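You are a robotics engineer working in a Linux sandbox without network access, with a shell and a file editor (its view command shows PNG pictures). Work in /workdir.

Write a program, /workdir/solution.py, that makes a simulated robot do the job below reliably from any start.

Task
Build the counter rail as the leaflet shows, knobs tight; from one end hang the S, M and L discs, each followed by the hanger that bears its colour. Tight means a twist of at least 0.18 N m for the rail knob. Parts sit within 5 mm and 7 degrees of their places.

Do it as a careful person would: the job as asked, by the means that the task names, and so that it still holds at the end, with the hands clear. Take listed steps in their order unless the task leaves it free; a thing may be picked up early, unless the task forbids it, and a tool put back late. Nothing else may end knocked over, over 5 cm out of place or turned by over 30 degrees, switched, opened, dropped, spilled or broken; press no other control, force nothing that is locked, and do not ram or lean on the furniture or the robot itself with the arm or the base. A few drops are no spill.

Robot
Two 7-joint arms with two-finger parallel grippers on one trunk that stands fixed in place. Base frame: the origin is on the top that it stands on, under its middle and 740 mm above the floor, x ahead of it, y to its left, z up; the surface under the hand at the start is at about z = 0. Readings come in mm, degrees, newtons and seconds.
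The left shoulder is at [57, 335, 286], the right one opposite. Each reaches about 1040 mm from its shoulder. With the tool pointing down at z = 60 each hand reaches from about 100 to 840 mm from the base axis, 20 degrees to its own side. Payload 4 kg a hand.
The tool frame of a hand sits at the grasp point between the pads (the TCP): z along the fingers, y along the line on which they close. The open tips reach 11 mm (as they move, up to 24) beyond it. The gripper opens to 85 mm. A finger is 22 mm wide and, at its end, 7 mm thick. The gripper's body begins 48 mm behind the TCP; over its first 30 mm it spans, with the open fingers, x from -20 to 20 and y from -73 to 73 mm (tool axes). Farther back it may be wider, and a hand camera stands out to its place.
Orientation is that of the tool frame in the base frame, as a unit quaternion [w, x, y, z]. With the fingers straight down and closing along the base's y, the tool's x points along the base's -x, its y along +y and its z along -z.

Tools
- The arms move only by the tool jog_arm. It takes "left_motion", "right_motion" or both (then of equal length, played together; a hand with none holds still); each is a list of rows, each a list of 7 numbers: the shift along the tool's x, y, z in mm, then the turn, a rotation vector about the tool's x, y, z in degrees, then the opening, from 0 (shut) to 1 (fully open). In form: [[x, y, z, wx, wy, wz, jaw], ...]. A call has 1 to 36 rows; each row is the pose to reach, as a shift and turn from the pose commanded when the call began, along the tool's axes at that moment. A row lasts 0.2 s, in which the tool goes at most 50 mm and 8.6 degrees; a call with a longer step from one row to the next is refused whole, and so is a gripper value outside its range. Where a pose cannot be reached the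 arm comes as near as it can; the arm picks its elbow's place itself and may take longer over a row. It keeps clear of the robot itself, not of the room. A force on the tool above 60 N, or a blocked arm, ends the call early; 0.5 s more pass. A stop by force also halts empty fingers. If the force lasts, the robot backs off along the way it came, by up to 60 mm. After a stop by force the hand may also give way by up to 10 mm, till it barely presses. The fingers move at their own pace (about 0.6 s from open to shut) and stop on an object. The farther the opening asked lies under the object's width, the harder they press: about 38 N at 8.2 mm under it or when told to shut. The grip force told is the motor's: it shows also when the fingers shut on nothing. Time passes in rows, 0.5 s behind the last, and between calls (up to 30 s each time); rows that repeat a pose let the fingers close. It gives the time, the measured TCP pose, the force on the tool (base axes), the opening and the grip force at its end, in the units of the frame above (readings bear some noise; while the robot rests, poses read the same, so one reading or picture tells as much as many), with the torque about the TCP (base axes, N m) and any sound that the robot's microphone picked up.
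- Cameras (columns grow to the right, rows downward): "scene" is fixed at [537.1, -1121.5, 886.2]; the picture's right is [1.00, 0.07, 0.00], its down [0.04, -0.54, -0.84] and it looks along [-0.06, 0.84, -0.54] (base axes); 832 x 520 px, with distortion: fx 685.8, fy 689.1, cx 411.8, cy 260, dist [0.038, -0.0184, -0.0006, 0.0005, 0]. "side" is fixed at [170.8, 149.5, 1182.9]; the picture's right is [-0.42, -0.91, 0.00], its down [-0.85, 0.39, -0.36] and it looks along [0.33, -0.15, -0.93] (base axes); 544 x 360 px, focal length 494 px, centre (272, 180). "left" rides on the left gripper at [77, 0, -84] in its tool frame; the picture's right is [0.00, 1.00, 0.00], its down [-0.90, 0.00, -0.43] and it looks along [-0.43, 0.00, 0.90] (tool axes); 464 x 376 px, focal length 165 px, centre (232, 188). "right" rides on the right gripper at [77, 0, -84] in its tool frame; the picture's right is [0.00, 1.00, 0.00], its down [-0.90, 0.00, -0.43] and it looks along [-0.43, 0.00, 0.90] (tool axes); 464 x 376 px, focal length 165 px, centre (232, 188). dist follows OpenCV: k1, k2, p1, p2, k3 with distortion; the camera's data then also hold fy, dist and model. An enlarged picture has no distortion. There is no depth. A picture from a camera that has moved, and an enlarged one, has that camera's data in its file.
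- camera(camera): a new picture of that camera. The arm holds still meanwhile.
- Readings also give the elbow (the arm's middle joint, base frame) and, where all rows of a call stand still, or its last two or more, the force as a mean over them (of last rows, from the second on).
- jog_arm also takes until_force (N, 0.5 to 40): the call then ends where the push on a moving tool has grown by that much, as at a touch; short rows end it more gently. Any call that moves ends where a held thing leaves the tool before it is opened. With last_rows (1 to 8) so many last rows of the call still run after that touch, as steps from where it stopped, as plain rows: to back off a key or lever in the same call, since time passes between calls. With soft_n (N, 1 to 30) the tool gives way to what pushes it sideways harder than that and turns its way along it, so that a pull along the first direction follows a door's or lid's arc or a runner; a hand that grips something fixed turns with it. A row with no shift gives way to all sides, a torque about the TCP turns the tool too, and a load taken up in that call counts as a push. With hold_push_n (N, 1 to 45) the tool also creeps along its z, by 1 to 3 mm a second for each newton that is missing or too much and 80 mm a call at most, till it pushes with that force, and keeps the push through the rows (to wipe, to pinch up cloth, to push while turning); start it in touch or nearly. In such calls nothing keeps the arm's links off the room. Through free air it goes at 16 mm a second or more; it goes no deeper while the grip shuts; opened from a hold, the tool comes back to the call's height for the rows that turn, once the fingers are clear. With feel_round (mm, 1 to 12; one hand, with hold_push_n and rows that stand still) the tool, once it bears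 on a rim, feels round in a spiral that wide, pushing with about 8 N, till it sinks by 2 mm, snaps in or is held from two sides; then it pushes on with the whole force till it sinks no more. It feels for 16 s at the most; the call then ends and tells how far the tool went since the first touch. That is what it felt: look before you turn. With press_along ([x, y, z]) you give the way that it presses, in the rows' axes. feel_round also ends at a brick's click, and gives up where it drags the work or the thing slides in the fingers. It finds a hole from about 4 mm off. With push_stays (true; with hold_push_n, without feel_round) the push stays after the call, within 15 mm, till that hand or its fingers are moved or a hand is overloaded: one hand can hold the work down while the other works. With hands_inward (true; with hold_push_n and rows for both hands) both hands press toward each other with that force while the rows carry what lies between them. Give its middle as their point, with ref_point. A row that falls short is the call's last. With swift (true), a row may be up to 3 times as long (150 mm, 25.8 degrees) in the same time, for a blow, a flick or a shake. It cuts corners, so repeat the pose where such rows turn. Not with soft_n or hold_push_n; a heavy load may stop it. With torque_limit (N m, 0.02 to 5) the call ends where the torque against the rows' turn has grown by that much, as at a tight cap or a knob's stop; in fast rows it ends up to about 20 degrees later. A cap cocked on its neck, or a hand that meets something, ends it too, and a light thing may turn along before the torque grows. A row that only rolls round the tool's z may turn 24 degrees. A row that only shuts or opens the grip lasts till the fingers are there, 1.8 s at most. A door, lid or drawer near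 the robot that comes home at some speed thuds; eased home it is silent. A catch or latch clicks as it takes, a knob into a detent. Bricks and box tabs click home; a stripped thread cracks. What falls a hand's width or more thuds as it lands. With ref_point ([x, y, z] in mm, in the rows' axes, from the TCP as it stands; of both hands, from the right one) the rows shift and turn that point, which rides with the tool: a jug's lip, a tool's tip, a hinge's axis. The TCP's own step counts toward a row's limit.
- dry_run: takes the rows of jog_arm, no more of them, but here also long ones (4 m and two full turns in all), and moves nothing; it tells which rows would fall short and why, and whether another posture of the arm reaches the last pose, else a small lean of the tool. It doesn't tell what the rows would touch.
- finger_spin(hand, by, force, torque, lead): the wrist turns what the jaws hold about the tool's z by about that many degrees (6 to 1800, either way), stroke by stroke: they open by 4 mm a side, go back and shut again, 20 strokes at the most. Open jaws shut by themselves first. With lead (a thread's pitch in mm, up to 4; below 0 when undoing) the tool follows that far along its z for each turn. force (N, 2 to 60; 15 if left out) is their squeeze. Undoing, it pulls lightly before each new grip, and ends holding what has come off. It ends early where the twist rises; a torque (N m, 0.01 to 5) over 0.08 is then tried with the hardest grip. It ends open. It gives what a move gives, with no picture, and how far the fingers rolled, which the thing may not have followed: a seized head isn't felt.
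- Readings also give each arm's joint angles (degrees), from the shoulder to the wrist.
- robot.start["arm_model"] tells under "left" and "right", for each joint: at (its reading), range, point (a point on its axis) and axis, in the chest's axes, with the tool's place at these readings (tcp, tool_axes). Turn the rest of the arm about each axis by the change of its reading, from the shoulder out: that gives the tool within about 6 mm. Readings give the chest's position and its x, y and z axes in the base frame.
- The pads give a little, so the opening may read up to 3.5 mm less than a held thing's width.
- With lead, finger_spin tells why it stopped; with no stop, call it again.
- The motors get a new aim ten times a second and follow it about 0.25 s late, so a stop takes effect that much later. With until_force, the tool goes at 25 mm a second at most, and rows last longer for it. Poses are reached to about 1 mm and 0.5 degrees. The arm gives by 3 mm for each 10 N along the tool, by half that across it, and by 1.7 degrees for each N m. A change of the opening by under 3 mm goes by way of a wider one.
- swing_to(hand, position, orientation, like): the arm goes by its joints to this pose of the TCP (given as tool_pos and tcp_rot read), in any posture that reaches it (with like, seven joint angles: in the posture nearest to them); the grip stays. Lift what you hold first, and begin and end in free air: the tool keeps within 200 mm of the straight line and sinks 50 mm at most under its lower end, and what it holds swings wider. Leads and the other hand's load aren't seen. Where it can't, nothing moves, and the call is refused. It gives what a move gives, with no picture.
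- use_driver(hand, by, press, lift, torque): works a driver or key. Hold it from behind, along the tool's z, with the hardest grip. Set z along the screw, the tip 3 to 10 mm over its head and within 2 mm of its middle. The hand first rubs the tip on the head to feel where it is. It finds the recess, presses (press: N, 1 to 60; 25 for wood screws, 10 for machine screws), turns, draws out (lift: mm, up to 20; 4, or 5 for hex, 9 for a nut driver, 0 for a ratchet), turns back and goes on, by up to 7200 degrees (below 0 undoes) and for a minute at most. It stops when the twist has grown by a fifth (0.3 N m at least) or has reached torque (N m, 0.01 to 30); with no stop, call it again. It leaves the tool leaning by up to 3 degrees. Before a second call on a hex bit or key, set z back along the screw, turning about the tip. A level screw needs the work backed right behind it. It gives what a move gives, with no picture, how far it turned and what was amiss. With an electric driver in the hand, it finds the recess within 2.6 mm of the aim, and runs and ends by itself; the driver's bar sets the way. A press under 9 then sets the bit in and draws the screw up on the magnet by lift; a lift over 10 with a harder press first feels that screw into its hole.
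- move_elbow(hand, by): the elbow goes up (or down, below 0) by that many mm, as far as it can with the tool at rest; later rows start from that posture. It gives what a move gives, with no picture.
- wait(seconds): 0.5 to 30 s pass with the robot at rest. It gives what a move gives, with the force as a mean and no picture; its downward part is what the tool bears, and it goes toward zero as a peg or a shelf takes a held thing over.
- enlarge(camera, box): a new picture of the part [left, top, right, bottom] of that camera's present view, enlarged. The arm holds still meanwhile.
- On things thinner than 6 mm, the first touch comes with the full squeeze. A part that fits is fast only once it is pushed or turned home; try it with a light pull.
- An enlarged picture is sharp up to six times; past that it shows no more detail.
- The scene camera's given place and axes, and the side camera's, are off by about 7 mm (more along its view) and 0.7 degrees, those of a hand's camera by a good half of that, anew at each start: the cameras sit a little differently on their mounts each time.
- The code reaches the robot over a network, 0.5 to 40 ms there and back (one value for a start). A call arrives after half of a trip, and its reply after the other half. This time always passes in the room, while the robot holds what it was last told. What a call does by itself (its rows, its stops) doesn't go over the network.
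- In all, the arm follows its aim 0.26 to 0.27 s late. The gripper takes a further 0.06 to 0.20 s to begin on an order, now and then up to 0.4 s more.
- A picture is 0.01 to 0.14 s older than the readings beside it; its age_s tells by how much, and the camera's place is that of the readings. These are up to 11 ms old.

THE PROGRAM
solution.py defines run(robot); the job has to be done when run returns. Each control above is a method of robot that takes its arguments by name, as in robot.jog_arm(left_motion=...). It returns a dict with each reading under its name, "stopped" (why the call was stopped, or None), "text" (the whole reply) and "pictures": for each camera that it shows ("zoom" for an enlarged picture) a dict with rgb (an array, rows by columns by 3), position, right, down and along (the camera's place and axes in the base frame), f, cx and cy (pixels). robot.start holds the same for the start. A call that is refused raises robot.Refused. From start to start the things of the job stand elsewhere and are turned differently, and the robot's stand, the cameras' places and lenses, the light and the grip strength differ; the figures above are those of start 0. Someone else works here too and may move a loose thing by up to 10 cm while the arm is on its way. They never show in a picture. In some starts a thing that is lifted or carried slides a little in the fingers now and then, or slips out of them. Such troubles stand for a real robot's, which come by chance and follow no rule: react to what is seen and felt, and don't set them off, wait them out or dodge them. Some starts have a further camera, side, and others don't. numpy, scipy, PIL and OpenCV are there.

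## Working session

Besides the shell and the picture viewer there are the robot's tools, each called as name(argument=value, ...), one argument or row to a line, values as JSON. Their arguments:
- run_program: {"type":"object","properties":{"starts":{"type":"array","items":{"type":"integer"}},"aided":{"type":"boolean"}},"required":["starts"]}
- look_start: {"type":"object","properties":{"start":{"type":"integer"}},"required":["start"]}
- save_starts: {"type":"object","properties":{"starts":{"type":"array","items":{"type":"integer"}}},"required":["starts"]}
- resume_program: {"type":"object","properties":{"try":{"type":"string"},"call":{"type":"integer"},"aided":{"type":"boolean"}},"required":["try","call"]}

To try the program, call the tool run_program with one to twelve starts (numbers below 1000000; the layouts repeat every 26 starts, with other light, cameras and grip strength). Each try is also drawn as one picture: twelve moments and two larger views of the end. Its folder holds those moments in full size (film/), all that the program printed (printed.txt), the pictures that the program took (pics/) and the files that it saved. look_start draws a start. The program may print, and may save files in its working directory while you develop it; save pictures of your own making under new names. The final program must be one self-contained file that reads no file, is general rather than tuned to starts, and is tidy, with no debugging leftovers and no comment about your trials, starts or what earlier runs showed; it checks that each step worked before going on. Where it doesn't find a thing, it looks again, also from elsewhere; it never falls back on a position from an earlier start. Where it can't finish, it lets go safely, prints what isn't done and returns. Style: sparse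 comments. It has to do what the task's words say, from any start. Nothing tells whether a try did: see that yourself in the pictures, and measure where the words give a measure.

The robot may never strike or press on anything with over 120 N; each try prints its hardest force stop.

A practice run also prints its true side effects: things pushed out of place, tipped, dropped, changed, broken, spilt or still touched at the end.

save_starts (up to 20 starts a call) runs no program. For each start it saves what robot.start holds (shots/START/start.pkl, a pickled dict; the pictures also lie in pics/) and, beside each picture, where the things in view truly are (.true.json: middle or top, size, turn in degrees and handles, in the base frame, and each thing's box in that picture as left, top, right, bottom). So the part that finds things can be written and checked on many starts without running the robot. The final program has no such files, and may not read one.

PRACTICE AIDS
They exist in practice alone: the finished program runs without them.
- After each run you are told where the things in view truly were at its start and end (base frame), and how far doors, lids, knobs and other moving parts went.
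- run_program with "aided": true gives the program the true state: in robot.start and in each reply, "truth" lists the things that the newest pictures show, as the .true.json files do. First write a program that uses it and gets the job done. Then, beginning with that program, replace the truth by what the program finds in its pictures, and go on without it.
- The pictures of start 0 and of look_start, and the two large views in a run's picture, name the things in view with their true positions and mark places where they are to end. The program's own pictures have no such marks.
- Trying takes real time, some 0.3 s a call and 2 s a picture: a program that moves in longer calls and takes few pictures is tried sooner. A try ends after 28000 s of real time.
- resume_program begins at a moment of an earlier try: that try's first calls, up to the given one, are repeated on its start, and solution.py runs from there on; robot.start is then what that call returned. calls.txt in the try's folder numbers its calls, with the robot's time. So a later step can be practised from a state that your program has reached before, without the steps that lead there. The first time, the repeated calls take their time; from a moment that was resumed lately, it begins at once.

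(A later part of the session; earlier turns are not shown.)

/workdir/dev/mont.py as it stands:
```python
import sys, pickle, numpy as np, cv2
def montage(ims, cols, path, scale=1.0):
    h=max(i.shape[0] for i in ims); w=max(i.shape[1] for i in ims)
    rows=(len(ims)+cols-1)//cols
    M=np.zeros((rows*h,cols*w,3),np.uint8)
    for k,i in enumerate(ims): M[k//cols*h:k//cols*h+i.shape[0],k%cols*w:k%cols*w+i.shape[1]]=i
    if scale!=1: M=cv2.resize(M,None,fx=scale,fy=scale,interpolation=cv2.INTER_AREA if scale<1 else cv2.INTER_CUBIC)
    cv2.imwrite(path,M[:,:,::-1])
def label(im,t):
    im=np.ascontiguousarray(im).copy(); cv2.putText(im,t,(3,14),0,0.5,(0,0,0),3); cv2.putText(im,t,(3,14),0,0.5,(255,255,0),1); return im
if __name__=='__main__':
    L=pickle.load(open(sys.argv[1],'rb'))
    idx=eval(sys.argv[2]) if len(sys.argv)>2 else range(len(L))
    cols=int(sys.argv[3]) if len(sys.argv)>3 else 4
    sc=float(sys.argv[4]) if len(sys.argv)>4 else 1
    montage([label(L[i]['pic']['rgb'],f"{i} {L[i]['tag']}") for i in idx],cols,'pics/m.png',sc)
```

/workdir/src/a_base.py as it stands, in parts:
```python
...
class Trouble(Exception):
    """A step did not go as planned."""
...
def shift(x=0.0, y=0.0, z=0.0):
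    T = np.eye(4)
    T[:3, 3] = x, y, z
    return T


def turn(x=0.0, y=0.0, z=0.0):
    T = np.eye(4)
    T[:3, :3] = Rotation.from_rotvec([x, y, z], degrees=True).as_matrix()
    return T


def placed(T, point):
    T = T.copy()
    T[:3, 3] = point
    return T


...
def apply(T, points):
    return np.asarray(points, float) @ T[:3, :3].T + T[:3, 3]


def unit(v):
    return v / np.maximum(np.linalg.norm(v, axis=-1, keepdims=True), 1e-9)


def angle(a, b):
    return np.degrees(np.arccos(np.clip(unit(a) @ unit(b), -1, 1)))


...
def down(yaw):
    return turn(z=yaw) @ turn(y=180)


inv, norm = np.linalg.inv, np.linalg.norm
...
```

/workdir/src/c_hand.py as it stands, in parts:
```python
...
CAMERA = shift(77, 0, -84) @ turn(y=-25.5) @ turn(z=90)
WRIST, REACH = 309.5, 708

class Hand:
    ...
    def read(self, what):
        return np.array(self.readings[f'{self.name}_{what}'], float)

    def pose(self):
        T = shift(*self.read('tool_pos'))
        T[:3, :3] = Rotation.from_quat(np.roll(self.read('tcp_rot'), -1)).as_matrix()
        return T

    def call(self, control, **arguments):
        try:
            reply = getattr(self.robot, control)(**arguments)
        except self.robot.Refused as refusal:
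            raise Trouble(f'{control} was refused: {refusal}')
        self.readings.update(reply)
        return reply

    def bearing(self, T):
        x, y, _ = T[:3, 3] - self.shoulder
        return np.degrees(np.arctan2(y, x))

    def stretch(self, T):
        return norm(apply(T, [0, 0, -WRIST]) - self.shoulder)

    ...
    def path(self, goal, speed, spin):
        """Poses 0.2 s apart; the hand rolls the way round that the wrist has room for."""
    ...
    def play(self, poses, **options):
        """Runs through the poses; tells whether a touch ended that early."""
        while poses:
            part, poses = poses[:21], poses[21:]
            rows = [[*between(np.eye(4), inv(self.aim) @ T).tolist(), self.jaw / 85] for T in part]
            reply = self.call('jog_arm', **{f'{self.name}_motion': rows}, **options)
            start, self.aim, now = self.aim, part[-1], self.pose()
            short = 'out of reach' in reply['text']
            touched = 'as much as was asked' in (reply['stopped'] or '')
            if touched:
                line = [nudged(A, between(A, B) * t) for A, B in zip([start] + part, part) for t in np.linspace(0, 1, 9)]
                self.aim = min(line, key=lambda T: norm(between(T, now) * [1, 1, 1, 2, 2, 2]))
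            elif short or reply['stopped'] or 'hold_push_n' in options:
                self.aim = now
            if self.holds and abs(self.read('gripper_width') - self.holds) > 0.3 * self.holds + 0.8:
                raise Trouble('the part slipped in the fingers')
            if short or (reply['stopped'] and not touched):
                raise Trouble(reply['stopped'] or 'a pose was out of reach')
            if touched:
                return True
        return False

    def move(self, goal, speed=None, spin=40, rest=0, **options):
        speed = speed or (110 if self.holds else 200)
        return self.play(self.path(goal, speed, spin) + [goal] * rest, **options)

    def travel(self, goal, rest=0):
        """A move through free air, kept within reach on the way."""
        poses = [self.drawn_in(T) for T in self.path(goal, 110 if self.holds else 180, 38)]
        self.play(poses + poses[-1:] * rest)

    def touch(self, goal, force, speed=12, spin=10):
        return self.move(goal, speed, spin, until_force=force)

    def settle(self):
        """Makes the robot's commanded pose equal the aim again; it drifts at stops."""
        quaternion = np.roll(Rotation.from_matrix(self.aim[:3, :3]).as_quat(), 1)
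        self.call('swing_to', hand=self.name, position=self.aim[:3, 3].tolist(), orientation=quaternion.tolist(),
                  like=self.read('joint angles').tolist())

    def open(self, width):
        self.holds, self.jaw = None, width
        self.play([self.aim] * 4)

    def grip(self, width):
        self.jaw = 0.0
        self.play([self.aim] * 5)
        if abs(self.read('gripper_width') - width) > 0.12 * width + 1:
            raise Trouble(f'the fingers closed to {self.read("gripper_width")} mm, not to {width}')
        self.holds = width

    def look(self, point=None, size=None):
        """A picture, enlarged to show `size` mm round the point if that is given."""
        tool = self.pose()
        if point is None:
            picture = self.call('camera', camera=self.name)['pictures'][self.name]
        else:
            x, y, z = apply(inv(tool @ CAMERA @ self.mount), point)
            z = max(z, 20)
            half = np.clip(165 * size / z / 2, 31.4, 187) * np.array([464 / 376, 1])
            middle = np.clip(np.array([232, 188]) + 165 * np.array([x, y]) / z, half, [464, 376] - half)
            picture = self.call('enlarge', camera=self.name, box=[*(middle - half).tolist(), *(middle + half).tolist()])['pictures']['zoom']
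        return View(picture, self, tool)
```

```bash
cd /workdir && python3 - <<'E'
s=open('src/c_hand.py').read()
s=s.replace("165 * size","FOCAL * size").replace("+ 165 *","+ FOCAL *").replace("WRIST, REACH = 309.5, 708","FOCAL, WRIST, REACH = 165.3, 309.5, 708")
open('src/c_hand.py','w').write(s)
E
cat > dev/collect_view.py <<'E'


class View:
    def __init__(self, picture, hand=None, tool=None):
        self.rgb, self.f, self.centre = picture['rgb'], picture['f'], np.array([picture['cx'], picture['cy']])
        self.hand = hand
        self.given = shift(*picture['position'])
        self.given[:3, :3] = Rotation.from_matrix(np.array([picture['right'], picture['down'], picture['along']]).T).as_matrix()
        if hand:
            self.given = placed(self.given @ inv(CAMERA), tool[:3, 3]) @ CAMERA
        LOG.append(dict(tag=TAG[0], hand=hand and hand.name, tool=tool, pic=picture, jaw=hand and float(hand.read('gripper_width')), truth=hand.readings.get('truth') if hand else None))
LOG, TAG = [], ['']
E
cat > dev/collect_job.py <<'E'


import pickle
np.set_printoptions(suppress=True, precision=1, linewidth=200)
CRUISE = 300
class Part:
    def __init__(s, name, pose, grasp, width, jaw, hover, focus, off=(0, 0, 0)):
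        s.name, s.pose, s.grasp, s.width, s.jaw, s.hover, s.focus, s.off = name, pose, grasp, width, jaw, hover, focus, np.array(off, float)
def run(robot):
    try: job(robot)
    except Trouble as e: print('TROUBLE', e, TAG)
    finally: pickle.dump(LOG, open('log.pkl', 'wb')); print('\n' * 2500)
def job(robot):
    rd = dict(robot.start)
    L, R = Hand(robot, 'left', rd), Hand(robot, 'right', rd)
    f = [t for t in rd['truth'] if 'notched' in t['name']][0]['centre']
    F = shift(*([487.83, 35.07, 0] if f[0] > 560 else [452.6, -0.2, 0])) @ turn(z=45)
    LOG.append(dict(tag='foot', F=F, start=robot.start['pictures']))
    loc = lambda T: apply(inv(F), T[:3, 3])
    def tag(t): TAG[0] = t
    def sockets(h):
        tag('socket')
        for x in (-190, 190): h.look(apply(F, [x, 0, 41]), 70)
    for T in (shift(-200, -60, 320) @ down(60), shift(-200, -40, 320) @ turn(x=-20) @ down(170), shift(-160, -60, 320) @ down(260)):
        R.travel(F @ T, rest=3); sockets(R)
    R.travel(F @ shift(-300, -280, 340) @ down(215))
    R.travel(F @ shift(-300, -280, 340) @ turn(z=35) @ turn(y=-65) @ down(180), rest=3); sockets(R)
    print('post', R.read('joint angles'), loc(shift(*R.read('elbow'))))
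    tag('post'); R.look(); R.look(apply(F, [0, 0, 41]), 450)
    L.travel(placed(L.aim, [*L.aim[:2, 3], 345]))
    for x in (360, 180, 0, -180, -360):
        L.travel(F @ shift(x, 10, 345) @ down(90), rest=3); tag('survey'); L.look(); L.look(apply(L.pose(), [0, 0, 320]), 520)
        if abs(x) < 200: sockets(L)
    for T in (shift(-100, 0, 320) @ turn(y=-22) @ down(20), shift(60, 0, 320) @ turn(x=-22) @ down(190)):
        L.travel(F @ T, rest=3); sockets(L)
    def truth(part, views):
        ts = [t for t in robot.camera(camera='scene')['truth'] + LOG[-1]['truth'] if part.name in t['name']]
        if not ts: return
        c = apply(part.pose, part.off)
        t = min(ts, key=lambda t: norm(t['centre'] - c)); d = t['centre'] - c
        if norm(d) > 2: print('!!! off', part.name, TAG, F[:3, :3].T @ d, t['yaw'], t['tilt']); part.pose = shift(*d) @ part.pose
    def see(part, what, hands):
        tag(part.name + ':' + what); views = []
        for h in hands:
            for p, size in part.focus: views.append(h.look(apply(part.pose, p), size)); LOG[-1]['guess'] = part.pose
        LOG[-1]['truth'] = LOG[-1]['truth'] or []
        c = apply(part.pose, part.off); ts = [t for e in LOG[-len(views):] for t in e['truth'] or [] if part.name in t['name']]
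        if ts:
            t = min(ts, key=lambda t: norm(t['centre'] - c)); d = t['centre'] - c
            if norm(d) > 2.2: print('!!! off', TAG, F[:3, :3].T @ d, t['yaw'], t['tilt']); part.pose = shift(*d) @ part.pose
    def high(T, z=CRUISE): return placed(T, [*T[:2, 3], max(z, T[2, 3])])
    def leaned(T, pivot, axis=None):
        for a in range(45):
            Q = pivot @ turn(*(axis * a)) @ inv(pivot) @ T
            if L.stretch(shift(z=60) @ Q) < REACH - 4: break
        return Q
    def fetch(part, grasp):
        L.travel(high(L.aim)); L.jaw = part.jaw
        L.travel(high(grasp(), CRUISE))
        L.travel(shift(z=part.hover + 90) @ grasp(), rest=3); see(part, 'far', [L, R])
        for k in range(2):
            L.travel(grasp() @ shift(z=-part.hover), rest=3); see(part, 'near', [L])
        G = grasp(); L.move(G @ shift(z=-part.hover)); L.settle()
        L.move(G, speed=60, rest=2); L.grip(part.width); part.held = inv(L.pose()) @ part.pose; part.held[1, 3] = 0
    def held(part, what):
        part.pose = L.pose() @ part.held; see(part, what, [L, R]); part.held = inv(L.pose()) @ part.pose
    def carry(part, target, lift, cruise):
        L.move(shift(z=lift) @ L.aim, speed=30, rest=2); held(part, 'lifted')
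        L.travel(high(L.aim, cruise)); L.travel(high(target @ inv(part.held), cruise))
        L.move(target @ inv(part.held)); L.settle(); L.move(L.aim, rest=2); held(part, 'above')
        L.move(target @ inv(part.held))
    def lower(part, by, force, jaw, up):
        t = L.touch(shift(z=-by) @ L.aim, force); L.move(L.aim, rest=2); held(part, 'touch'); print(part.name, t, loc(part.pose), rd['t'])
        L.open(jaw); L.move(L.aim @ shift(z=-up), speed=60, rest=2); see(part, 'placed', [L, R])
    for ux, sx in ((280, -190), (370, 190)):
        p = Part('upright', F @ shift(ux, 80, 191), shift(z=-6) @ down(90), 16, 42, 75, [((0, 0, 5), 70), ((0, 0, -150), 110)], (0, 0, -74.5))
        fetch(p, lambda: p.pose @ p.grasp); carry(p, F @ shift(sx, 0, 233), 40, 290); lower(p, 46, 10, 38, 75)
    p = Part('notched', F @ shift(0, -130, 29), shift(z=13) @ down(180), 8, 34, 70, [((-160, 0, 5), 130), ((0, 0, 5), 130), ((160, 0, 5), 130)])
    fetch(p, lambda: p.pose @ p.grasp); carry(p, F @ shift(0, 0, 243), 30, 270); lower(p, 44, 4, 26, 80)
    for kx, sx in ((280, -190), (370, 190)):
        p = Part('knob', F @ shift(kx, -125, 25), None, 27.6, 47, 55, [((0, 0, 0), 60)])
        def grasp():
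            P = placed(turn(z=L.bearing(p.pose)), p.pose[:3, 3])
            return leaned(P @ shift(z=14.5) @ down(180), P, np.array([0, -1.0, 0]))
        fetch(p, grasp)
        spot = placed(p.pose, apply(F, [165, -115, 25]))
        L.move(shift(z=30) @ L.aim, speed=30); L.move(shift(z=30) @ spot @ inv(p.held)); L.move(shift(z=6) @ spot @ inv(p.held), speed=50)
        L.touch(shift(z=-10) @ L.aim, 3); L.open(47); L.move(L.aim @ shift(z=-55), speed=60); p.pose = spot
        L.move(grasp() @ shift(z=-55), rest=3); see(p, 'near', [L]); L.settle(); L.move(grasp(), speed=60, rest=2); L.grip(p.width); p.held = inv(L.pose()) @ p.pose
        S = F @ shift(sx, 0, 248); S = placed(down(L.bearing(S) - 25) @ p.held, S[:3, 3])
        carry(p, S, 30, 290)
        L.touch(shift(z=-20) @ L.aim, 4, speed=8); held(p, 'touch'); print('knob', loc(p.pose))
        for k in range(2): L.play([L.aim @ p.held @ turn(z=-10.0 * i) @ inv(p.held) for i in range(1, 16)], hold_push_n=4)
        held(p, 'turned')
        if SPIN:
            for k in range(5):
                r = L.call('finger_spin', hand='left', by=1800, lead=1.0, force=20, torque=0.28)
                if 'twist' in r['text']: break
            L.aim = L.pose()
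        L.open(45); L.move(shift(z=55) @ L.aim, speed=60, rest=2); see(p, 'placed', [L, R])
        L.travel(placed(F @ down(90), L.aim[:3, 3]))
    for dx, nx, col in ((385, -125, 'yellow'), (275, -25, 'green'), (330, 75, 'red')):
        p = Part(col, F @ shift(dx, -20, 48), shift(z=33) @ down(90), 4, 21, 50, [((0, 0, 0), 120)])
        fetch(p, lambda: leaned(p.pose @ p.grasp, p.pose, np.array([-1.0, 0, 0])))
        carry(p, F @ shift(nx, 0, 262), 90, 335); lower(p, 66, 4, 17, 60)
    for hx, nx, name in ((-335, -75, 'small'), (-390, 25, 'medium'), (-280, 125, 'large')):
        p = Part(name, F @ shift(hx + 1.5, -20, 138.5), shift(0, 26, 17) @ turn(x=-22) @ down(90), 6, 21, 55, [((0, 0, -15), 110), ((0, 0, -60), 300)], (-0.5, 0, -52.5))
        fetch(p, lambda: p.pose @ p.grasp)
        L.move(shift(z=70) @ L.aim, speed=30, rest=2); held(p, 'lifted')
        hook = lambda y, z, a: F @ shift(nx, y, z) @ turn(x=a) @ inv(p.held)
        L.move(high(L.aim, 410)); L.move(hook(40, 400, 0)); L.move(hook(95, 400, 40), spin=20); L.move(hook(68, 373, 40)); L.move(hook(44, 323, 40))
        L.move(hook(17.5, 276, 35), speed=60); L.settle(); L.move(L.aim, rest=2); held(p, 'above')
        for a in ((3.8, 246, 30), (-1, 223.8, 25), (0, 209, 12), (0, 205, 0)):
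            if L.touch(hook(*a), 4, speed=20): print('!!! touch', a, loc(L.aim))
        lower(p, 19, 3, 15, 50)
        L.travel(high(L.aim))
    L.travel(F @ shift(-50, 0, 340) @ down(90), rest=3); tag('end'); L.look(); R.look()
SPIN = False
E
cat src/a_base.py dev/collect_view.py src/c_hand.py dev/collect_job.py > solution.py
```

```text
(no output)
```

run_program(
  starts=[0],
  aided=true,
)

```text
start 0: the program ran to its end; ended at 432 s after 411 calls; force stops 0; side effects: hanger small is still touched; picture: runs/019_start0/film.png
truly, at the start (base frame, mm): rail upright middle [629.0, 290.0, 117.0], turned 45.0 degrees; rail upright middle [693.0, 354.0, 117.0], turned 45.0 degrees; notched bar middle [580.0, -57.0, 29.0], turned 45.0 degrees; yellow size disc middle [774.0, 293.0, 48.0], turned 45.0 degrees; small child hanger middle [266.0, -215.0, 86.0], turned 45.0 degrees; green size disc middle [697.0, 216.0, 48.0], turned 45.0 degrees; medium child hanger middle [227.0, -254.0, 86.0], turned 45.0 degrees; red size disc middle [735.0, 255.0, 48.0], turned 45.0 degrees; large child hanger middle [304.0, -176.0, 86.0], turned 45.0 degrees; rail knob middle [774.0, 145.0, 25.0], turned 45.0 degrees; rail knob middle [838.0, 209.0, 25.0], turned 45.0 degrees; rail foot middle [488.0, 35.0, 26.0], turned 45.0 degrees; rail board middle [502.0, 21.0, 32.0], turned 45.0 degrees
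truly, at the end (base frame, mm): rail upright middle [354.0, -99.0, 121.0], turned 45.0 degrees; rail upright middle [622.0, 170.0, 121.0], turned 45.0 degrees; notched bar middle [487.0, 35.0, 205.0], turned 45.0 degrees; yellow size disc middle [397.0, -54.0, 202.0], turned 45.0 degrees; small child hanger middle [344.0, 74.0, 359.0], turned 45.0 degrees; green size disc middle [469.0, 16.0, 202.0], turned 45.0 degrees; medium child hanger middle [227.0, -254.0, 86.0], turned 45.0 degrees; red size disc middle [540.0, 88.0, 202.0], turned 45.0 degrees; large child hanger middle [305.0, -176.0, 86.0], turned 45.0 degrees; rail knob middle [354.0, -99.0, 234.0], turned -130.0 degrees; rail knob middle [622.0, 170.0, 234.0], turned -91.0 degrees; rail leaflet middle [284.0, 209.0, 133.0], turned 48.0 degrees; rail foot middle [488.0, 35.0, 26.0], turned 45.0 degrees; rail board middle [502.0, 21.0, 32.0], turned 45.0 degrees
```

```bash
cd /workdir; grep -v '^$' runs/019_start0/printed.txt | cut -c1-200; python3 - <<'E'
import pickle
L=pickle.load(open('runs/019_start0/log.pkl','rb'))
print(len(L)); 
import itertools
for k,g in itertools.groupby(enumerate(L),key=lambda t:t[1]['tag']):
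    g=list(g); print(f"{g[0][0]}:{k}",end=' ')
E
python3 dev/mont.py runs/019_start0/log.pkl "[9,10,11,12,13,14,17,18,21,22,27,28]" 4 0.8
```

```text
post [-51.3  33.3 -15.4  90.3 -46.7  94.3 128.6] [-593.2 -185.   637.6]
upright True [-190.2   -0.5  195. ] 87.6
upright True [190.2   0.2 194.9] 123.4
notched True [ -0.4  -0.4 205.6] 158.1
!!! off ['knob:lifted'] [ 2.5  0.8 -0.3] 46.0 0
knob [-190.    -0.6  234.7]
knob [189.5   0.1 235.1]
yellow True [-125.5    0.6  206.9] 325.7
!!! off ['yellow:placed'] [ 1.9 -0.  -4.9] 45.0 0
green True [-24.9  -0.3 207. ] 363.9
!!! off ['green:placed'] [-1.9  0.1 -5. ] 45.0 0
red True [ 75.3   0.3 207.4] 401.4
!!! off ['red:placed'] [-1.   0.2 -5.4] 45.0 0
TROUBLE a pose was out of reach ['small:lifted']
193
0:foot 1:socket 9:post 11:survey 15:socket 17:survey 19:socket 21:survey 23:socket 25:survey 27:socket 31:upright:far 35:upright:near 39:upright:lifted 43:upright:above 47:upright:touch 51:upright:placed 55:upright:far 59:upright:near 63:upright:lifted 67:upright:above 71:upright:touch 75:upright:placed 79:notched:far 85:notched:near 91:notched:lifted 97:notched:above 103:notched:touch 109:notched:placed 115:knob:far 117:knob:near 120:knob:lifted 122:knob:above 124:knob:touch 126:knob:turned 128:knob:placed 130:knob:far 132:knob:near 135:knob:lifted 137:knob:above 139:knob:touch 141:knob:turned 143:knob:placed 145:yellow:far 147:yellow:near 149:yellow:lifted 151:yellow:above 153:yellow:touch 155:yellow:placed 157:green:far 159:green:near 161:green:lifted 163:green:above 165:green:touch 167:green:placed 169:red:far 171:red:near 173:red:lifted 175:red:above 177:red:touch 179:red:placed 181:small:far 185:small:near 189:small:lifted 
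```

View /workdir/pics/m.png

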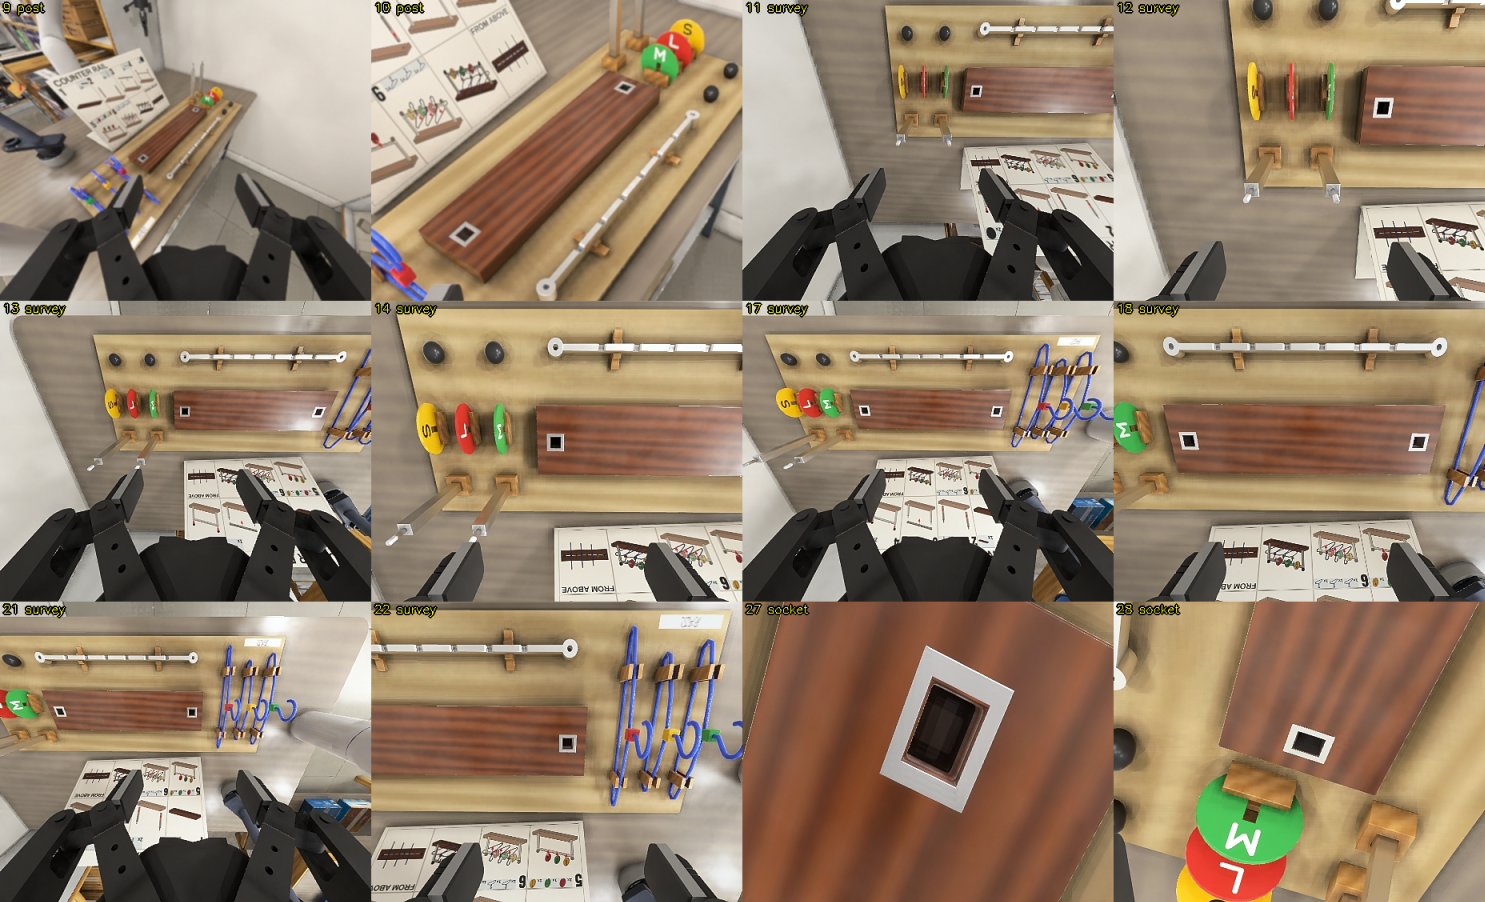

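```bash
cd /workdir && cat > dev/hpath.py <<'E'
import numpy as np, pickle
exec(open('/workdir/src/a_base.py').read())
s=pickle.load(open('shots/0/start.pkl','rb')); m=s['arm_model']['left']
def outline(W):
    half=[(0,73),(.45*W,63),(W-5,36),(W,25),(W-7,14),(0,14)]
    arc=[(20*np.cos(a),138.5+20*np.sin(a)) for a in np.radians(np.linspace(-30,205,20))]
    P=[]
    for line in (half,[(-y,z) for y,z in half],[(0,73),(0,108)]+arc):
        for a,b in zip(line,line[1:]): P+= [np.array(a)+(np.array(b)-np.array(a))*t for t in np.linspace(0,1,25)]
    P=np.array(P); return np.c_[0*P[:,0],P[:,0],P[:,1]-138.5]
def boxd(P,c,h): return np.linalg.norm(np.maximum(np.abs(P[:,1:]-c)-h,0),axis=1).min()-3
def j6(T,S):
    w=apply(T,[0,0,-309.5])-S; d=norm(w)
    dev=np.degrees(np.arccos(np.clip((d*d+314.3**2-420.8**2)/(2*d*314.3),-1,1)))
    el=np.radians(np.degrees(np.arcsin(w[2]/d))-dev); h=unit(w[:2]); f=np.r_[h*np.cos(el),np.sin(el)]
    return d,angle(f,T[:3,2])
def check(path,pre,g):
    for a,b in zip(path,path[1:]):
        o=[]
        for t in np.linspace(0,1,12):
            y,z,al=np.array(a)+(np.array(b)-np.array(a))*t; r=[]
            for W,nx in((107,-75),(122,25),(137,125)):
                H=shift(nx,y,z)@turn(x=al); P=apply(H,outline(W))
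                lf=P[P[:,2]<280]; T=H@shift(0,*g)@turn(x=pre)@down(90)
                r.append([-boxd(P,[0,201.5],[4,6.5]),-boxd(P,[0,26],[55,15]),-((140+.5*lf[:,2]-lf[:,1]).min()*.894-3 if len(lf) else 99),*j6(T,np.array([-94,511,286.]))])
            o.append(np.max(r,0))
        print(b,np.round(np.abs(np.max(o,0)),1),np.sign(np.max(o,0)[:3]))
print([j['range'] for j in m['joints']] if 'joints' in m else m.keys())
check([(20,390,0),(60,385,15),(72,360,30),(44,323,37),(17.5,276,35),(3.8,246,30),(-1,223.8,25),(0,209,12),(0,205,0)],-26,(27,16))
E
python3 dev/hpath.py; python3 dev/mont.py runs/019_start0/log.pkl "[31,32,33,35,39,40,43,44,45,46,47,48,49,50,51,53]" 4 0.8
```

```text
dict_keys(['at', 'range', 'point', 'axis', 'slides', 'tcp', 'tool_axes'])
(60, 385, 15) [ 26.9 187.1  84.4 604.7  84.3] [-1. -1. -1.]
(72, 360, 30) [  3.  143.2  85.  643.7  99.3] [ 1. -1. -1.]
(44, 323, 37) [1.000e-01 1.013e+02 7.480e+01 6.701e+02 1.053e+02] [-1. -1. -1.]
(17.5, 276, 35) [ 10.9  55.5  58.2 670.1 105.3] [-1. -1. -1.]
(3.8, 246, 30) [ 13.   29.2  53.3 658.   96.9] [-1. -1. -1.]
(-1, 223.8, 25) [  4.9  15.4  44.8 631.8  85.5] [-1. -1. -1.]
(0, 209, 12) [  4.2  15.4  36.4 601.3  74.7] [-1. -1. -1.]
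(0, 205, 0) [  6.5  25.4  36.4 527.6  52.6] [-1. -1. -1.]
```

View /workdir/pics/m.png

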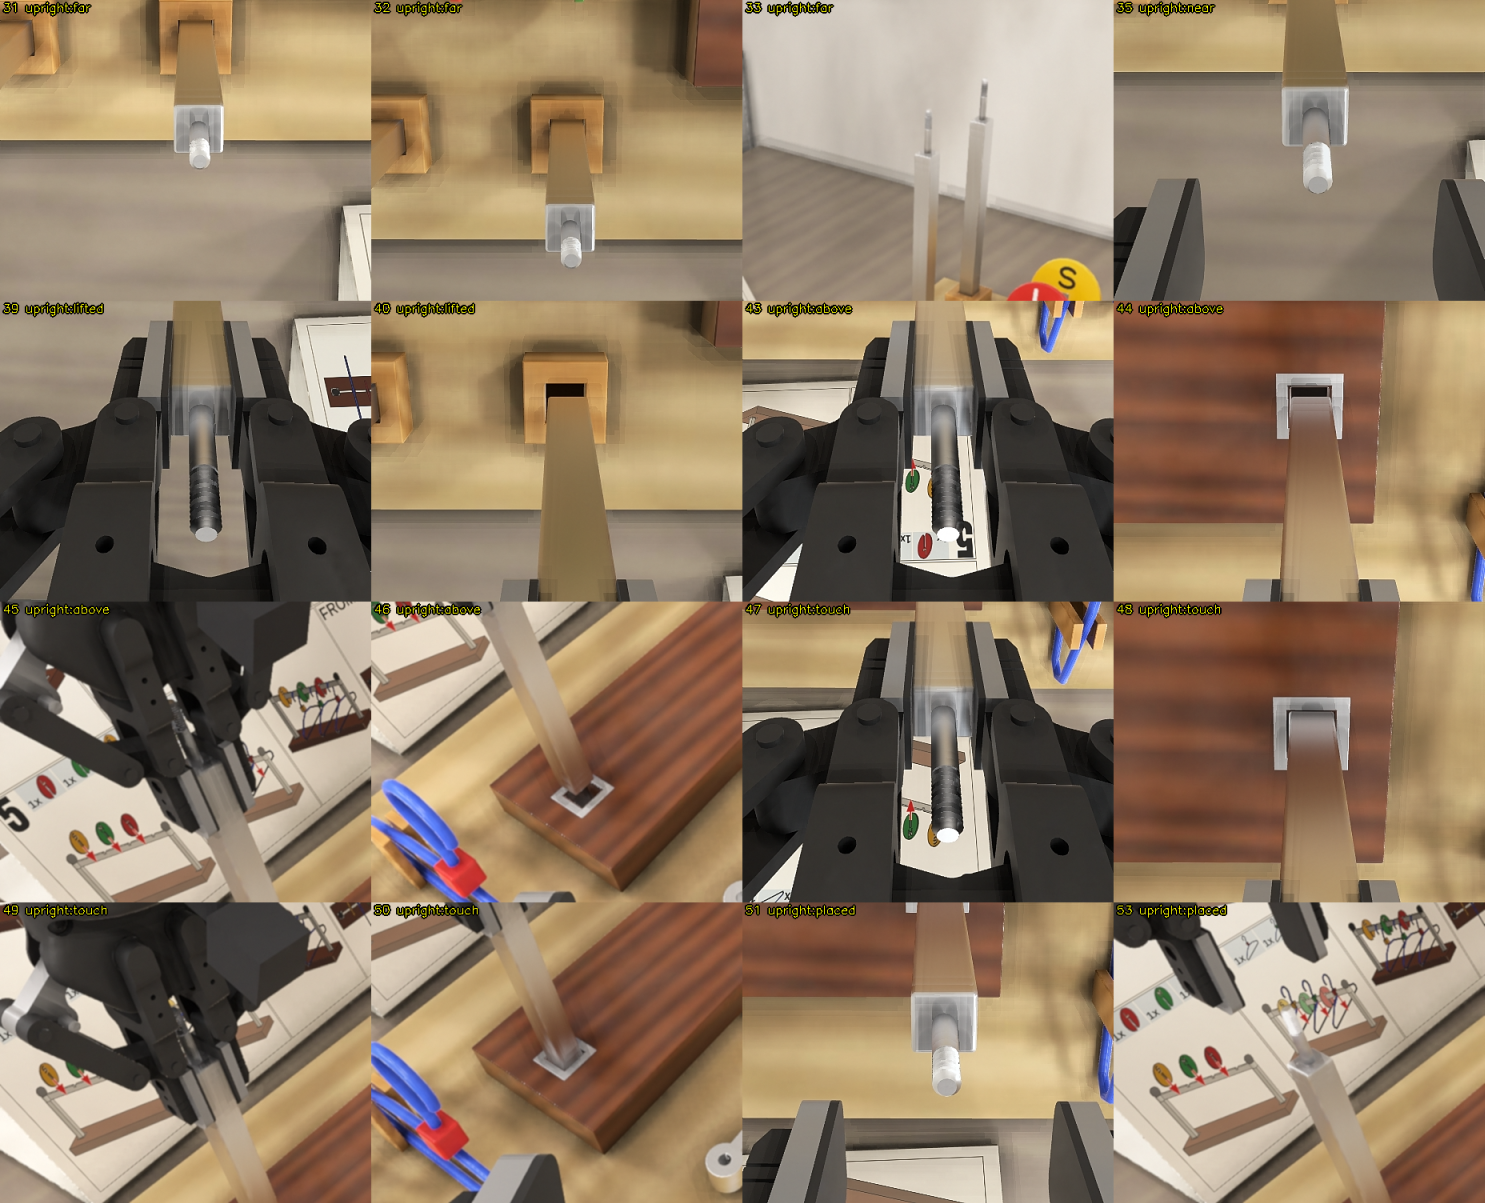

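```bash
cd /workdir && sed -i '$d' dev/hpath.py && cat >> dev/hpath.py <<'E'
check([(30,395,0),(80,390,20),(90,360,35),(52,318,38),(19,274,35),(3.8,246,30),(-1.5,225,24),(-0.5,210,12),(0,205,0)],-26,(27,16))
E
python3 dev/hpath.py; python3 dev/mont.py runs/019_start0/log.pkl "[79,80,85,86,97,98,99,100,101,102,103,106,109,110,115,117,122,123,126,127]" 5 0.7
```

```text
dict_keys(['at', 'range', 'point', 'axis', 'slides', 'tcp', 'tool_axes'])
(80, 390, 20) [ 17.5 184.5  88.4 617.7  91.1] [-1. -1. -1.]
(90, 360, 35) [  7.7 139.5  75.1 650.4 104.5] [-1. -1. -1.]
(52, 318, 38) [ 23.2  95.9  63.6 665.2 104.8] [-1. -1. -1.]
(19, 274, 35) [ 15.   53.5  52.6 665.2 104.8] [-1. -1. -1.]
(3.8, 246, 30) [ 15.5  29.2  53.3 655.8  96.3] [-1. -1. -1.]
(-1.5, 225, 24) [  3.9  18.8  45.4 631.8  85.5] [-1. -1. -1.]
(-0.5, 210, 12) [  3.1  18.8  37.3 597.3  73.4] [-1. -1. -1.]
(0, 205, 0) [  5.6  26.5  37.3 528.5  52.8] [-1. -1. -1.]
```

View /workdir/pics/m.png

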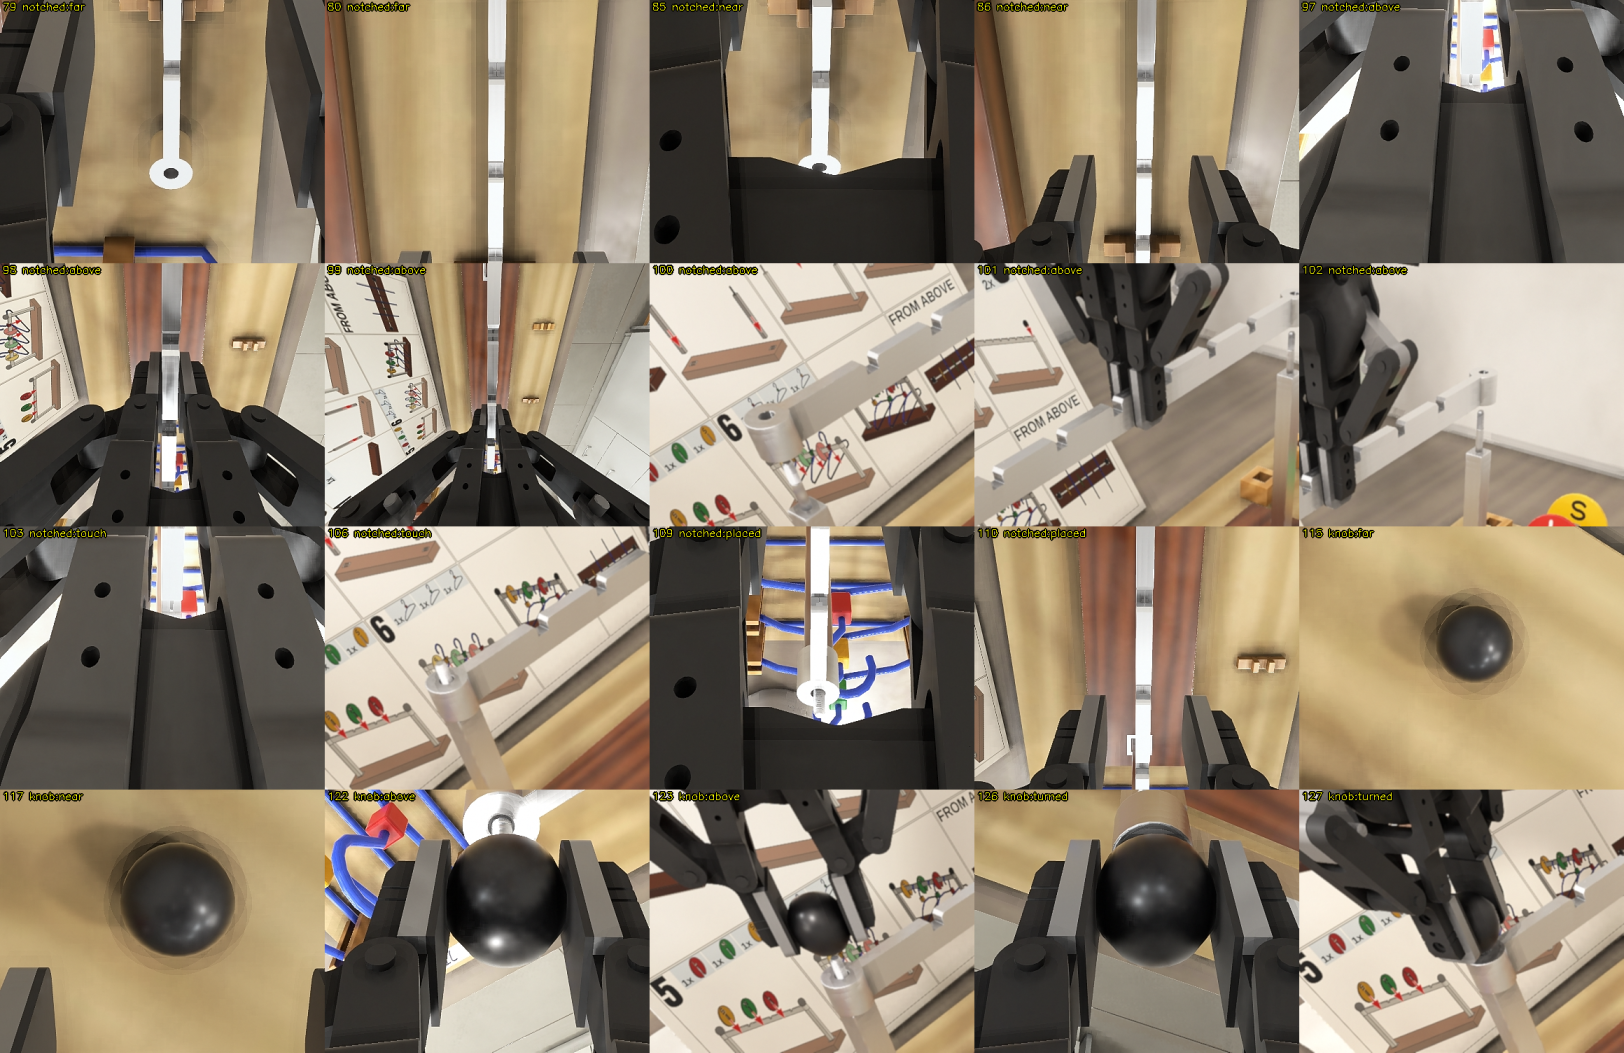

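```bash
cd /workdir && python3 - <<'E'
s=open('dev/collect_job.py').read()
s=s.replace("""    R.travel(F @ shift(-300, -280, 340) @ down(215))
    R.travel(F @ shift(-300, -280, 340) @ turn(z=35) @ turn(y=-65) @ down(180), rest=3); sockets(R)""","""    R.travel(F @ shift(-300, -250, 420) @ turn(z=25) @ turn(y=-60) @ down(180), rest=3); sockets(R)""")
s=s.replace("shift(0, 26, 17) @ turn(x=-22)","shift(0, 27, 16) @ turn(x=-26)")
s=s.replace("L.move(hook(40, 400, 0)); L.move(hook(95, 400, 40), spin=20); L.move(hook(68, 373, 40)); L.move(hook(44, 323, 40))","L.move(hook(45, 400, 0)); L.move(hook(90, 395, 20), spin=20); L.move(hook(92, 362, 35), spin=20); L.move(hook(52, 318, 38))")
s=s.replace("hook(17.5, 276, 35)","hook(19, 274, 35)")
open('dev/collect_job.py','w').write(s)
s=open('src/c_hand.py').read()
s=s.replace("raise Trouble(reply['stopped'] or 'a pose was out of reach')","raise Trouble(reply['stopped'] or next(line for line in reply['text'].splitlines() if 'out of reach' in line))")
open('src/c_hand.py','w').write(s)
E
cat src/a_base.py dev/collect_view.py src/c_hand.py dev/collect_job.py > solution.py
```

```text
(no output)
```

run_program(
  starts=[2,7,8,9,10,11],
  aided=true,
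)

```text
start 2: the program ran to its end; ended at 541 s after 540 calls; force stops 0; side effects: none; picture: runs/020_start2/film.png
truly, at the start (base frame, mm): rail upright middle [629.0, 290.0, 117.0], turned 45.0 degrees; rail upright middle [693.0, 354.0, 117.0], turned 45.0 degrees; notched bar middle [580.0, -57.0, 29.0], turned 45.0 degrees; yellow size disc middle [774.0, 293.0, 48.0], turned 45.0 degrees; small child hanger middle [266.0, -215.0, 86.0], turned 45.0 degrees; green size disc middle [697.0, 216.0, 48.0], turned 45.0 degrees; medium child hanger middle [227.0, -254.0, 86.0], turned 45.0 degrees; red size disc middle [735.0, 255.0, 48.0], turned 45.0 degrees; large child hanger middle [304.0, -176.0, 86.0], turned 45.0 degrees; rail knob middle [774.0, 145.0, 25.0], turned 45.0 degrees; rail knob middle [838.0, 209.0, 25.0], turned 45.0 degrees; rail foot middle [488.0, 35.0, 26.0], turned 45.0 degrees; rail board middle [502.0, 21.0, 32.0], turned 45.0 degrees
truly, at the end (base frame, mm): rail upright middle [353.0, -99.0, 121.0], turned 45.0 degrees; rail upright middle [622.0, 169.0, 121.0], turned 45.0 degrees; notched bar middle [489.0, 36.0, 205.0], turned 45.0 degrees; yellow size disc middle [401.0, -51.0, 202.0], turned 45.0 degrees; small child hanger middle [435.0, -18.0, 139.0], turned 45.0 degrees; green size disc middle [471.0, 18.0, 202.0], turned 45.0 degrees; medium child hanger middle [506.0, 52.0, 139.0], turned 45.0 degrees; red size disc middle [542.0, 89.0, 202.0], turned 45.0 degrees; large child hanger middle [576.0, 123.0, 139.0], turned 45.0 degrees; rail knob middle [353.0, -99.0, 234.0], turned -130.0 degrees; rail knob middle [622.0, 169.0, 234.0], turned -91.0 degrees; rail foot middle [488.0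, 35.0, 26.0], turned 45.0 degrees; rail board middle [502.0, 21.0, 32.0], turned 45.0 degrees; rail leaflet middle [263.0, 213.0, 133.0], turned 43.0 degrees

start 7: the program ran to its end; ended at 142 s after 163 calls; force stops 0; side effects: none; picture: runs/020_start7/film.png
truly, at the start (base frame, mm): rail upright middle [629.0, 290.0, 117.0], turned 45.0 degrees; rail upright middle [693.0, 353.0, 117.0], turned 45.0 degrees; notched bar middle [580.0, -57.0, 29.0], turned 45.0 degrees; yellow size disc middle [774.0, 293.0, 48.0], turned 45.0 degrees; small child hanger middle [266.0, -215.0, 86.0], turned 45.0 degrees; green size disc middle [697.0, 216.0, 48.0], turned 45.0 degrees; medium child hanger middle [227.0, -254.0, 86.0], turned 45.0 degrees; red size disc middle [735.0, 254.0, 48.0], turned 45.0 degrees; large child hanger middle [304.0, -176.0, 86.0], turned 45.0 degrees; rail knob middle [774.0, 145.0, 25.0], turned 45.0 degrees; rail knob middle [838.0, 208.0, 25.0], turned 45.0 degrees; rail foot middle [488.0, 35.0, 26.0], turned 45.0 degrees; rail board middle [502.0, 21.0, 32.0], turned 45.0 degrees
truly, at the end (base frame, mm): rail upright middle [353.0, -99.0, 121.0], turned 45.0 degrees; rail upright middle [622.0, 170.0, 121.0], turned 45.0 degrees; notched bar middle [579.0, -57.0, 37.0], turned 43.0 degrees; yellow size disc middle [774.0, 293.0, 48.0], turned 45.0 degrees; small child hanger middle [266.0, -215.0, 86.0], turned 45.0 degrees; green size disc middle [697.0, 216.0, 48.0], turned 45.0 degrees; medium child hanger middle [227.0, -254.0, 86.0], turned 45.0 degrees; red size disc middle [735.0, 254.0, 48.0], turned 45.0 degrees; large child hanger middle [305.0, -176.0, 86.0], turned 45.0 degrees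; rail knob middle [774.0, 145.0, 25.0], turned 45.0 degrees; rail knob middle [838.0, 208.0, 25.0], turned 45.0 degrees; rail foot middle [488.0, 35.0, 26.0], turned 45.0 degrees; rail board middle [502.0, 21.0, 32.0], turned 45.0 degrees

start 8: the program ran to its end; ended at 534 s after 540 calls; force stops 0; side effects: none; picture: runs/020_start8/film.png
truly, at the start (base frame, mm): rail upright middle [629.0, 290.0, 117.0], turned 45.0 degrees; rail upright middle [693.0, 354.0, 117.0], turned 45.0 degrees; notched bar middle [580.0, -57.0, 29.0], turned 45.0 degrees; yellow size disc middle [774.0, 293.0, 48.0], turned 45.0 degrees; small child hanger middle [266.0, -215.0, 86.0], turned 45.0 degrees; green size disc middle [697.0, 216.0, 48.0], turned 45.0 degrees; medium child hanger middle [227.0, -254.0, 86.0], turned 45.0 degrees; red size disc middle [735.0, 255.0, 48.0], turned 45.0 degrees; large child hanger middle [304.0, -176.0, 86.0], turned 45.0 degrees; rail knob middle [774.0, 145.0, 25.0], turned 45.0 degrees; rail knob middle [838.0, 209.0, 25.0], turned 45.0 degrees; rail foot middle [488.0, 35.0, 26.0], turned 45.0 degrees; rail board middle [502.0, 21.0, 32.0], turned 45.0 degrees
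truly, at the end (base frame, mm): rail upright middle [354.0, -99.0, 121.0], turned 45.0 degrees; rail upright middle [622.0, 170.0, 121.0], turned 45.0 degrees; notched bar middle [488.0, 35.0, 205.0], turned 45.0 degrees; yellow size disc middle [398.0, -54.0, 202.0], turned 45.0 degrees; small child hanger middle [435.0, -19.0, 139.0], turned 45.0 degrees; green size disc middle [471.0, 18.0, 202.0], turned 45.0 degrees; medium child hanger middle [506.0, 52.0, 139.0], turned 45.0 degrees; red size disc middle [542.0, 90.0, 202.0], turned 45.0 degrees; large child hanger middle [577.0, 123.0, 139.0], turned 45.0 degrees; rail knob middle [354.0, -99.0, 234.0], turned -131.0 degrees; rail knob middle [622.0, 170.0, 234.0], turned -91.0 degrees; rail foot middle [488.0, 35.0, 26.0], turned 45.0 degrees; rail board middle [502.0, 21.0, 32.0], turned 45.0 degrees; rail leaflet middle [274.0, 226.0, 133.0], turned 39.0 degrees

start 9: the program ran to its end; ended at 517 s after 510 calls; force stops 0; side effects: none; picture: runs/020_start9/film.png
truly, at the start (base frame, mm): rail upright middle [629.0, 290.0, 117.0], turned 45.0 degrees; rail upright middle [693.0, 353.0, 117.0], turned 45.0 degrees; notched bar middle [580.0, -57.0, 29.0], turned 45.0 degrees; yellow size disc middle [774.0, 293.0, 48.0], turned 45.0 degrees; small child hanger middle [266.0, -215.0, 86.0], turned 45.0 degrees; green size disc middle [697.0, 216.0, 48.0], turned 45.0 degrees; medium child hanger middle [227.0, -254.0, 86.0], turned 45.0 degrees; red size disc middle [735.0, 254.0, 48.0], turned 45.0 degrees; large child hanger middle [304.0, -176.0, 86.0], turned 45.0 degrees; rail knob middle [774.0, 145.0, 25.0], turned 45.0 degrees; rail knob middle [838.0,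 208.0, 25.0], turned 45.0 degrees; rail foot middle [488.0, 35.0, 26.0], turned 45.0 degrees; rail board middle [502.0, 21.0, 32.0], turned 45.0 degrees
truly, at the end (base frame, mm): rail upright middle [354.0, -99.0, 121.0], turned 45.0 degrees; rail upright middle [622.0, 170.0, 121.0], turned 45.0 degrees; notched bar middle [488.0, 35.0, 205.0], turned 45.0 degrees; yellow size disc middle [399.0, -53.0, 202.0], turned 45.0 degrees; small child hanger middle [437.0, -21.0, 139.0], turned 45.0 degrees; green size disc middle [470.0, 17.0, 202.0], turned 45.0 degrees; medium child hanger middle [506.0, 52.0, 139.0], turned 45.0 degrees; red size disc middle [542.0, 89.0, 202.0], turned 45.0 degrees; large child hanger middle [318.0, -101.0, 84.0], turned 46.0 degrees; rail knob middle [354.0, -99.0, 234.0], turned -131.0 degrees; rail knob middle [622.0, 170.0, 234.0], turned -91.0 degrees; rail foot middle [488.0, 35.0, 26.0], turned 45.0 degrees; rail board middle [502.0, 21.0, 32.0], turned 45.0 degrees

start 10: the program ran to its end; ended at 543 s after 540 calls; force stops 0; side effects: none; picture: runs/020_start10/film.png
truly, at the start (base frame, mm): rail upright middle [629.0, 290.0, 117.0], turned 45.0 degrees; rail upright middle [693.0, 354.0, 117.0], turned 45.0 degrees; notched bar middle [580.0, -57.0, 29.0], turned 45.0 degrees; yellow size disc middle [774.0, 293.0, 48.0], turned 45.0 degrees; small child hanger middle [266.0, -215.0, 86.0], turned 45.0 degrees; green size disc middle [697.0, 216.0, 48.0], turned 45.0 degrees; medium child hanger middle [227.0, -254.0, 86.0], turned 45.0 degrees; red size disc middle [735.0, 255.0, 48.0], turned 45.0 degrees; large child hanger middle [304.0, -176.0, 86.0], turned 45.0 degrees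; rail knob middle [774.0, 145.0, 25.0], turned 45.0 degrees; rail knob middle [838.0, 209.0, 25.0], turned 45.0 degrees; rail foot middle [488.0, 35.0, 26.0], turned 45.0 degrees; rail board middle [502.0, 21.0, 32.0], turned 45.0 degrees
truly, at the end (base frame, mm): rail upright middle [354.0, -99.0, 121.0], turned 44.0 degrees; rail upright middle [622.0, 170.0, 121.0], turned 43.0 degrees; notched bar middle [488.0, 36.0, 205.0], turned 45.0 degrees; yellow size disc middle [400.0, -53.0, 202.0], turned 45.0 degrees; small child hanger middle [434.0, -17.0, 139.0], turned 45.0 degrees; green size disc middle [470.0, 18.0, 202.0], turned 45.0 degrees; medium child hanger middle [506.0, 52.0, 139.0], turned 45.0 degrees; red size disc middle [541.0, 88.0, 202.0], turned 45.0 degrees; large child hanger middle [576.0, 123.0, 139.0], turned 45.0 degrees; rail knob middle [354.0, -99.0, 234.0], turned -128.0 degrees; rail knob middle [622.0, 170.0, 234.0], turned -93.0 degrees; rail foot middle [488.0, 35.0, 26.0], turned 45.0 degrees; rail board middle [502.0, 21.0, 32.0], turned 45.0 degrees; rail leaflet middle [267.0, 223.0, 133.0], turned 49.0 degrees

start 11: the program ran to its end; ended at 454 s after 445 calls; force stops 0; side effects: none; picture: runs/020_start11/film.png
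truly, at the start (base frame, mm): rail upright middle [594.0, 255.0, 117.0], turned 45.0 degrees; rail upright middle [658.0, 318.0, 117.0], turned 45.0 degrees; notched bar middle [544.0, -92.0, 29.0], turned 45.0 degrees; yellow size disc middle [739.0, 258.0, 48.0], turned 45.0 degrees; small child hanger middle [230.0, -251.0, 86.0], turned 45.0 degrees; green size disc middle [661.0, 180.0, 48.0], turned 45.0 degrees; medium child hanger middle [191.0, -289.0, 86.0], turned 45.0 degrees; red size disc middle [700.0, 219.0, 48.0], turned 45.0 degrees; large child hanger middle [269.0, -212.0, 86.0], turned 45.0 degrees; rail knob middle [739.0, 110.0, 25.0], turned 45.0 degrees; rail knob middle [803.0, 173.0, 25.0], turned 45.0 degrees; rail foot middle [453.0, 0.0, 26.0], turned 45.0 degrees; rail board middle [467.0, -14.0, 32.0], turned 45.0 degrees; rail leaflet middle [288.0, 245.0, 133.0], turned 41.0 degrees
truly, at the end (base frame, mm): rail upright middle [318.0, -134.0, 121.0], turned 45.0 degrees; rail upright middle [587.0, 135.0, 121.0], turned 45.0 degrees; notched bar middle [452.0, 0.0, 205.0], turned 45.0 degrees; yellow size disc middle [364.0, -88.0, 202.0], turned 45.0 degrees; small child hanger middle [399.0, -53.0, 139.0], turned 45.0 degrees; green size disc middle [436.0, -17.0, 202.0], turned 45.0 degrees; medium child hanger middle [192.0, -289.0, 86.0], turned 45.0 degrees; red size disc middle [506.0, 53.0, 202.0], turned 45.0 degrees; large child hanger middle [270.0, -211.0, 86.0], turned 45.0 degrees; rail knob middle [318.0, -134.0, 234.0], turned -132.0 degrees; rail knob middle [587.0, 135.0, 234.0], turned -91.0 degrees
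```

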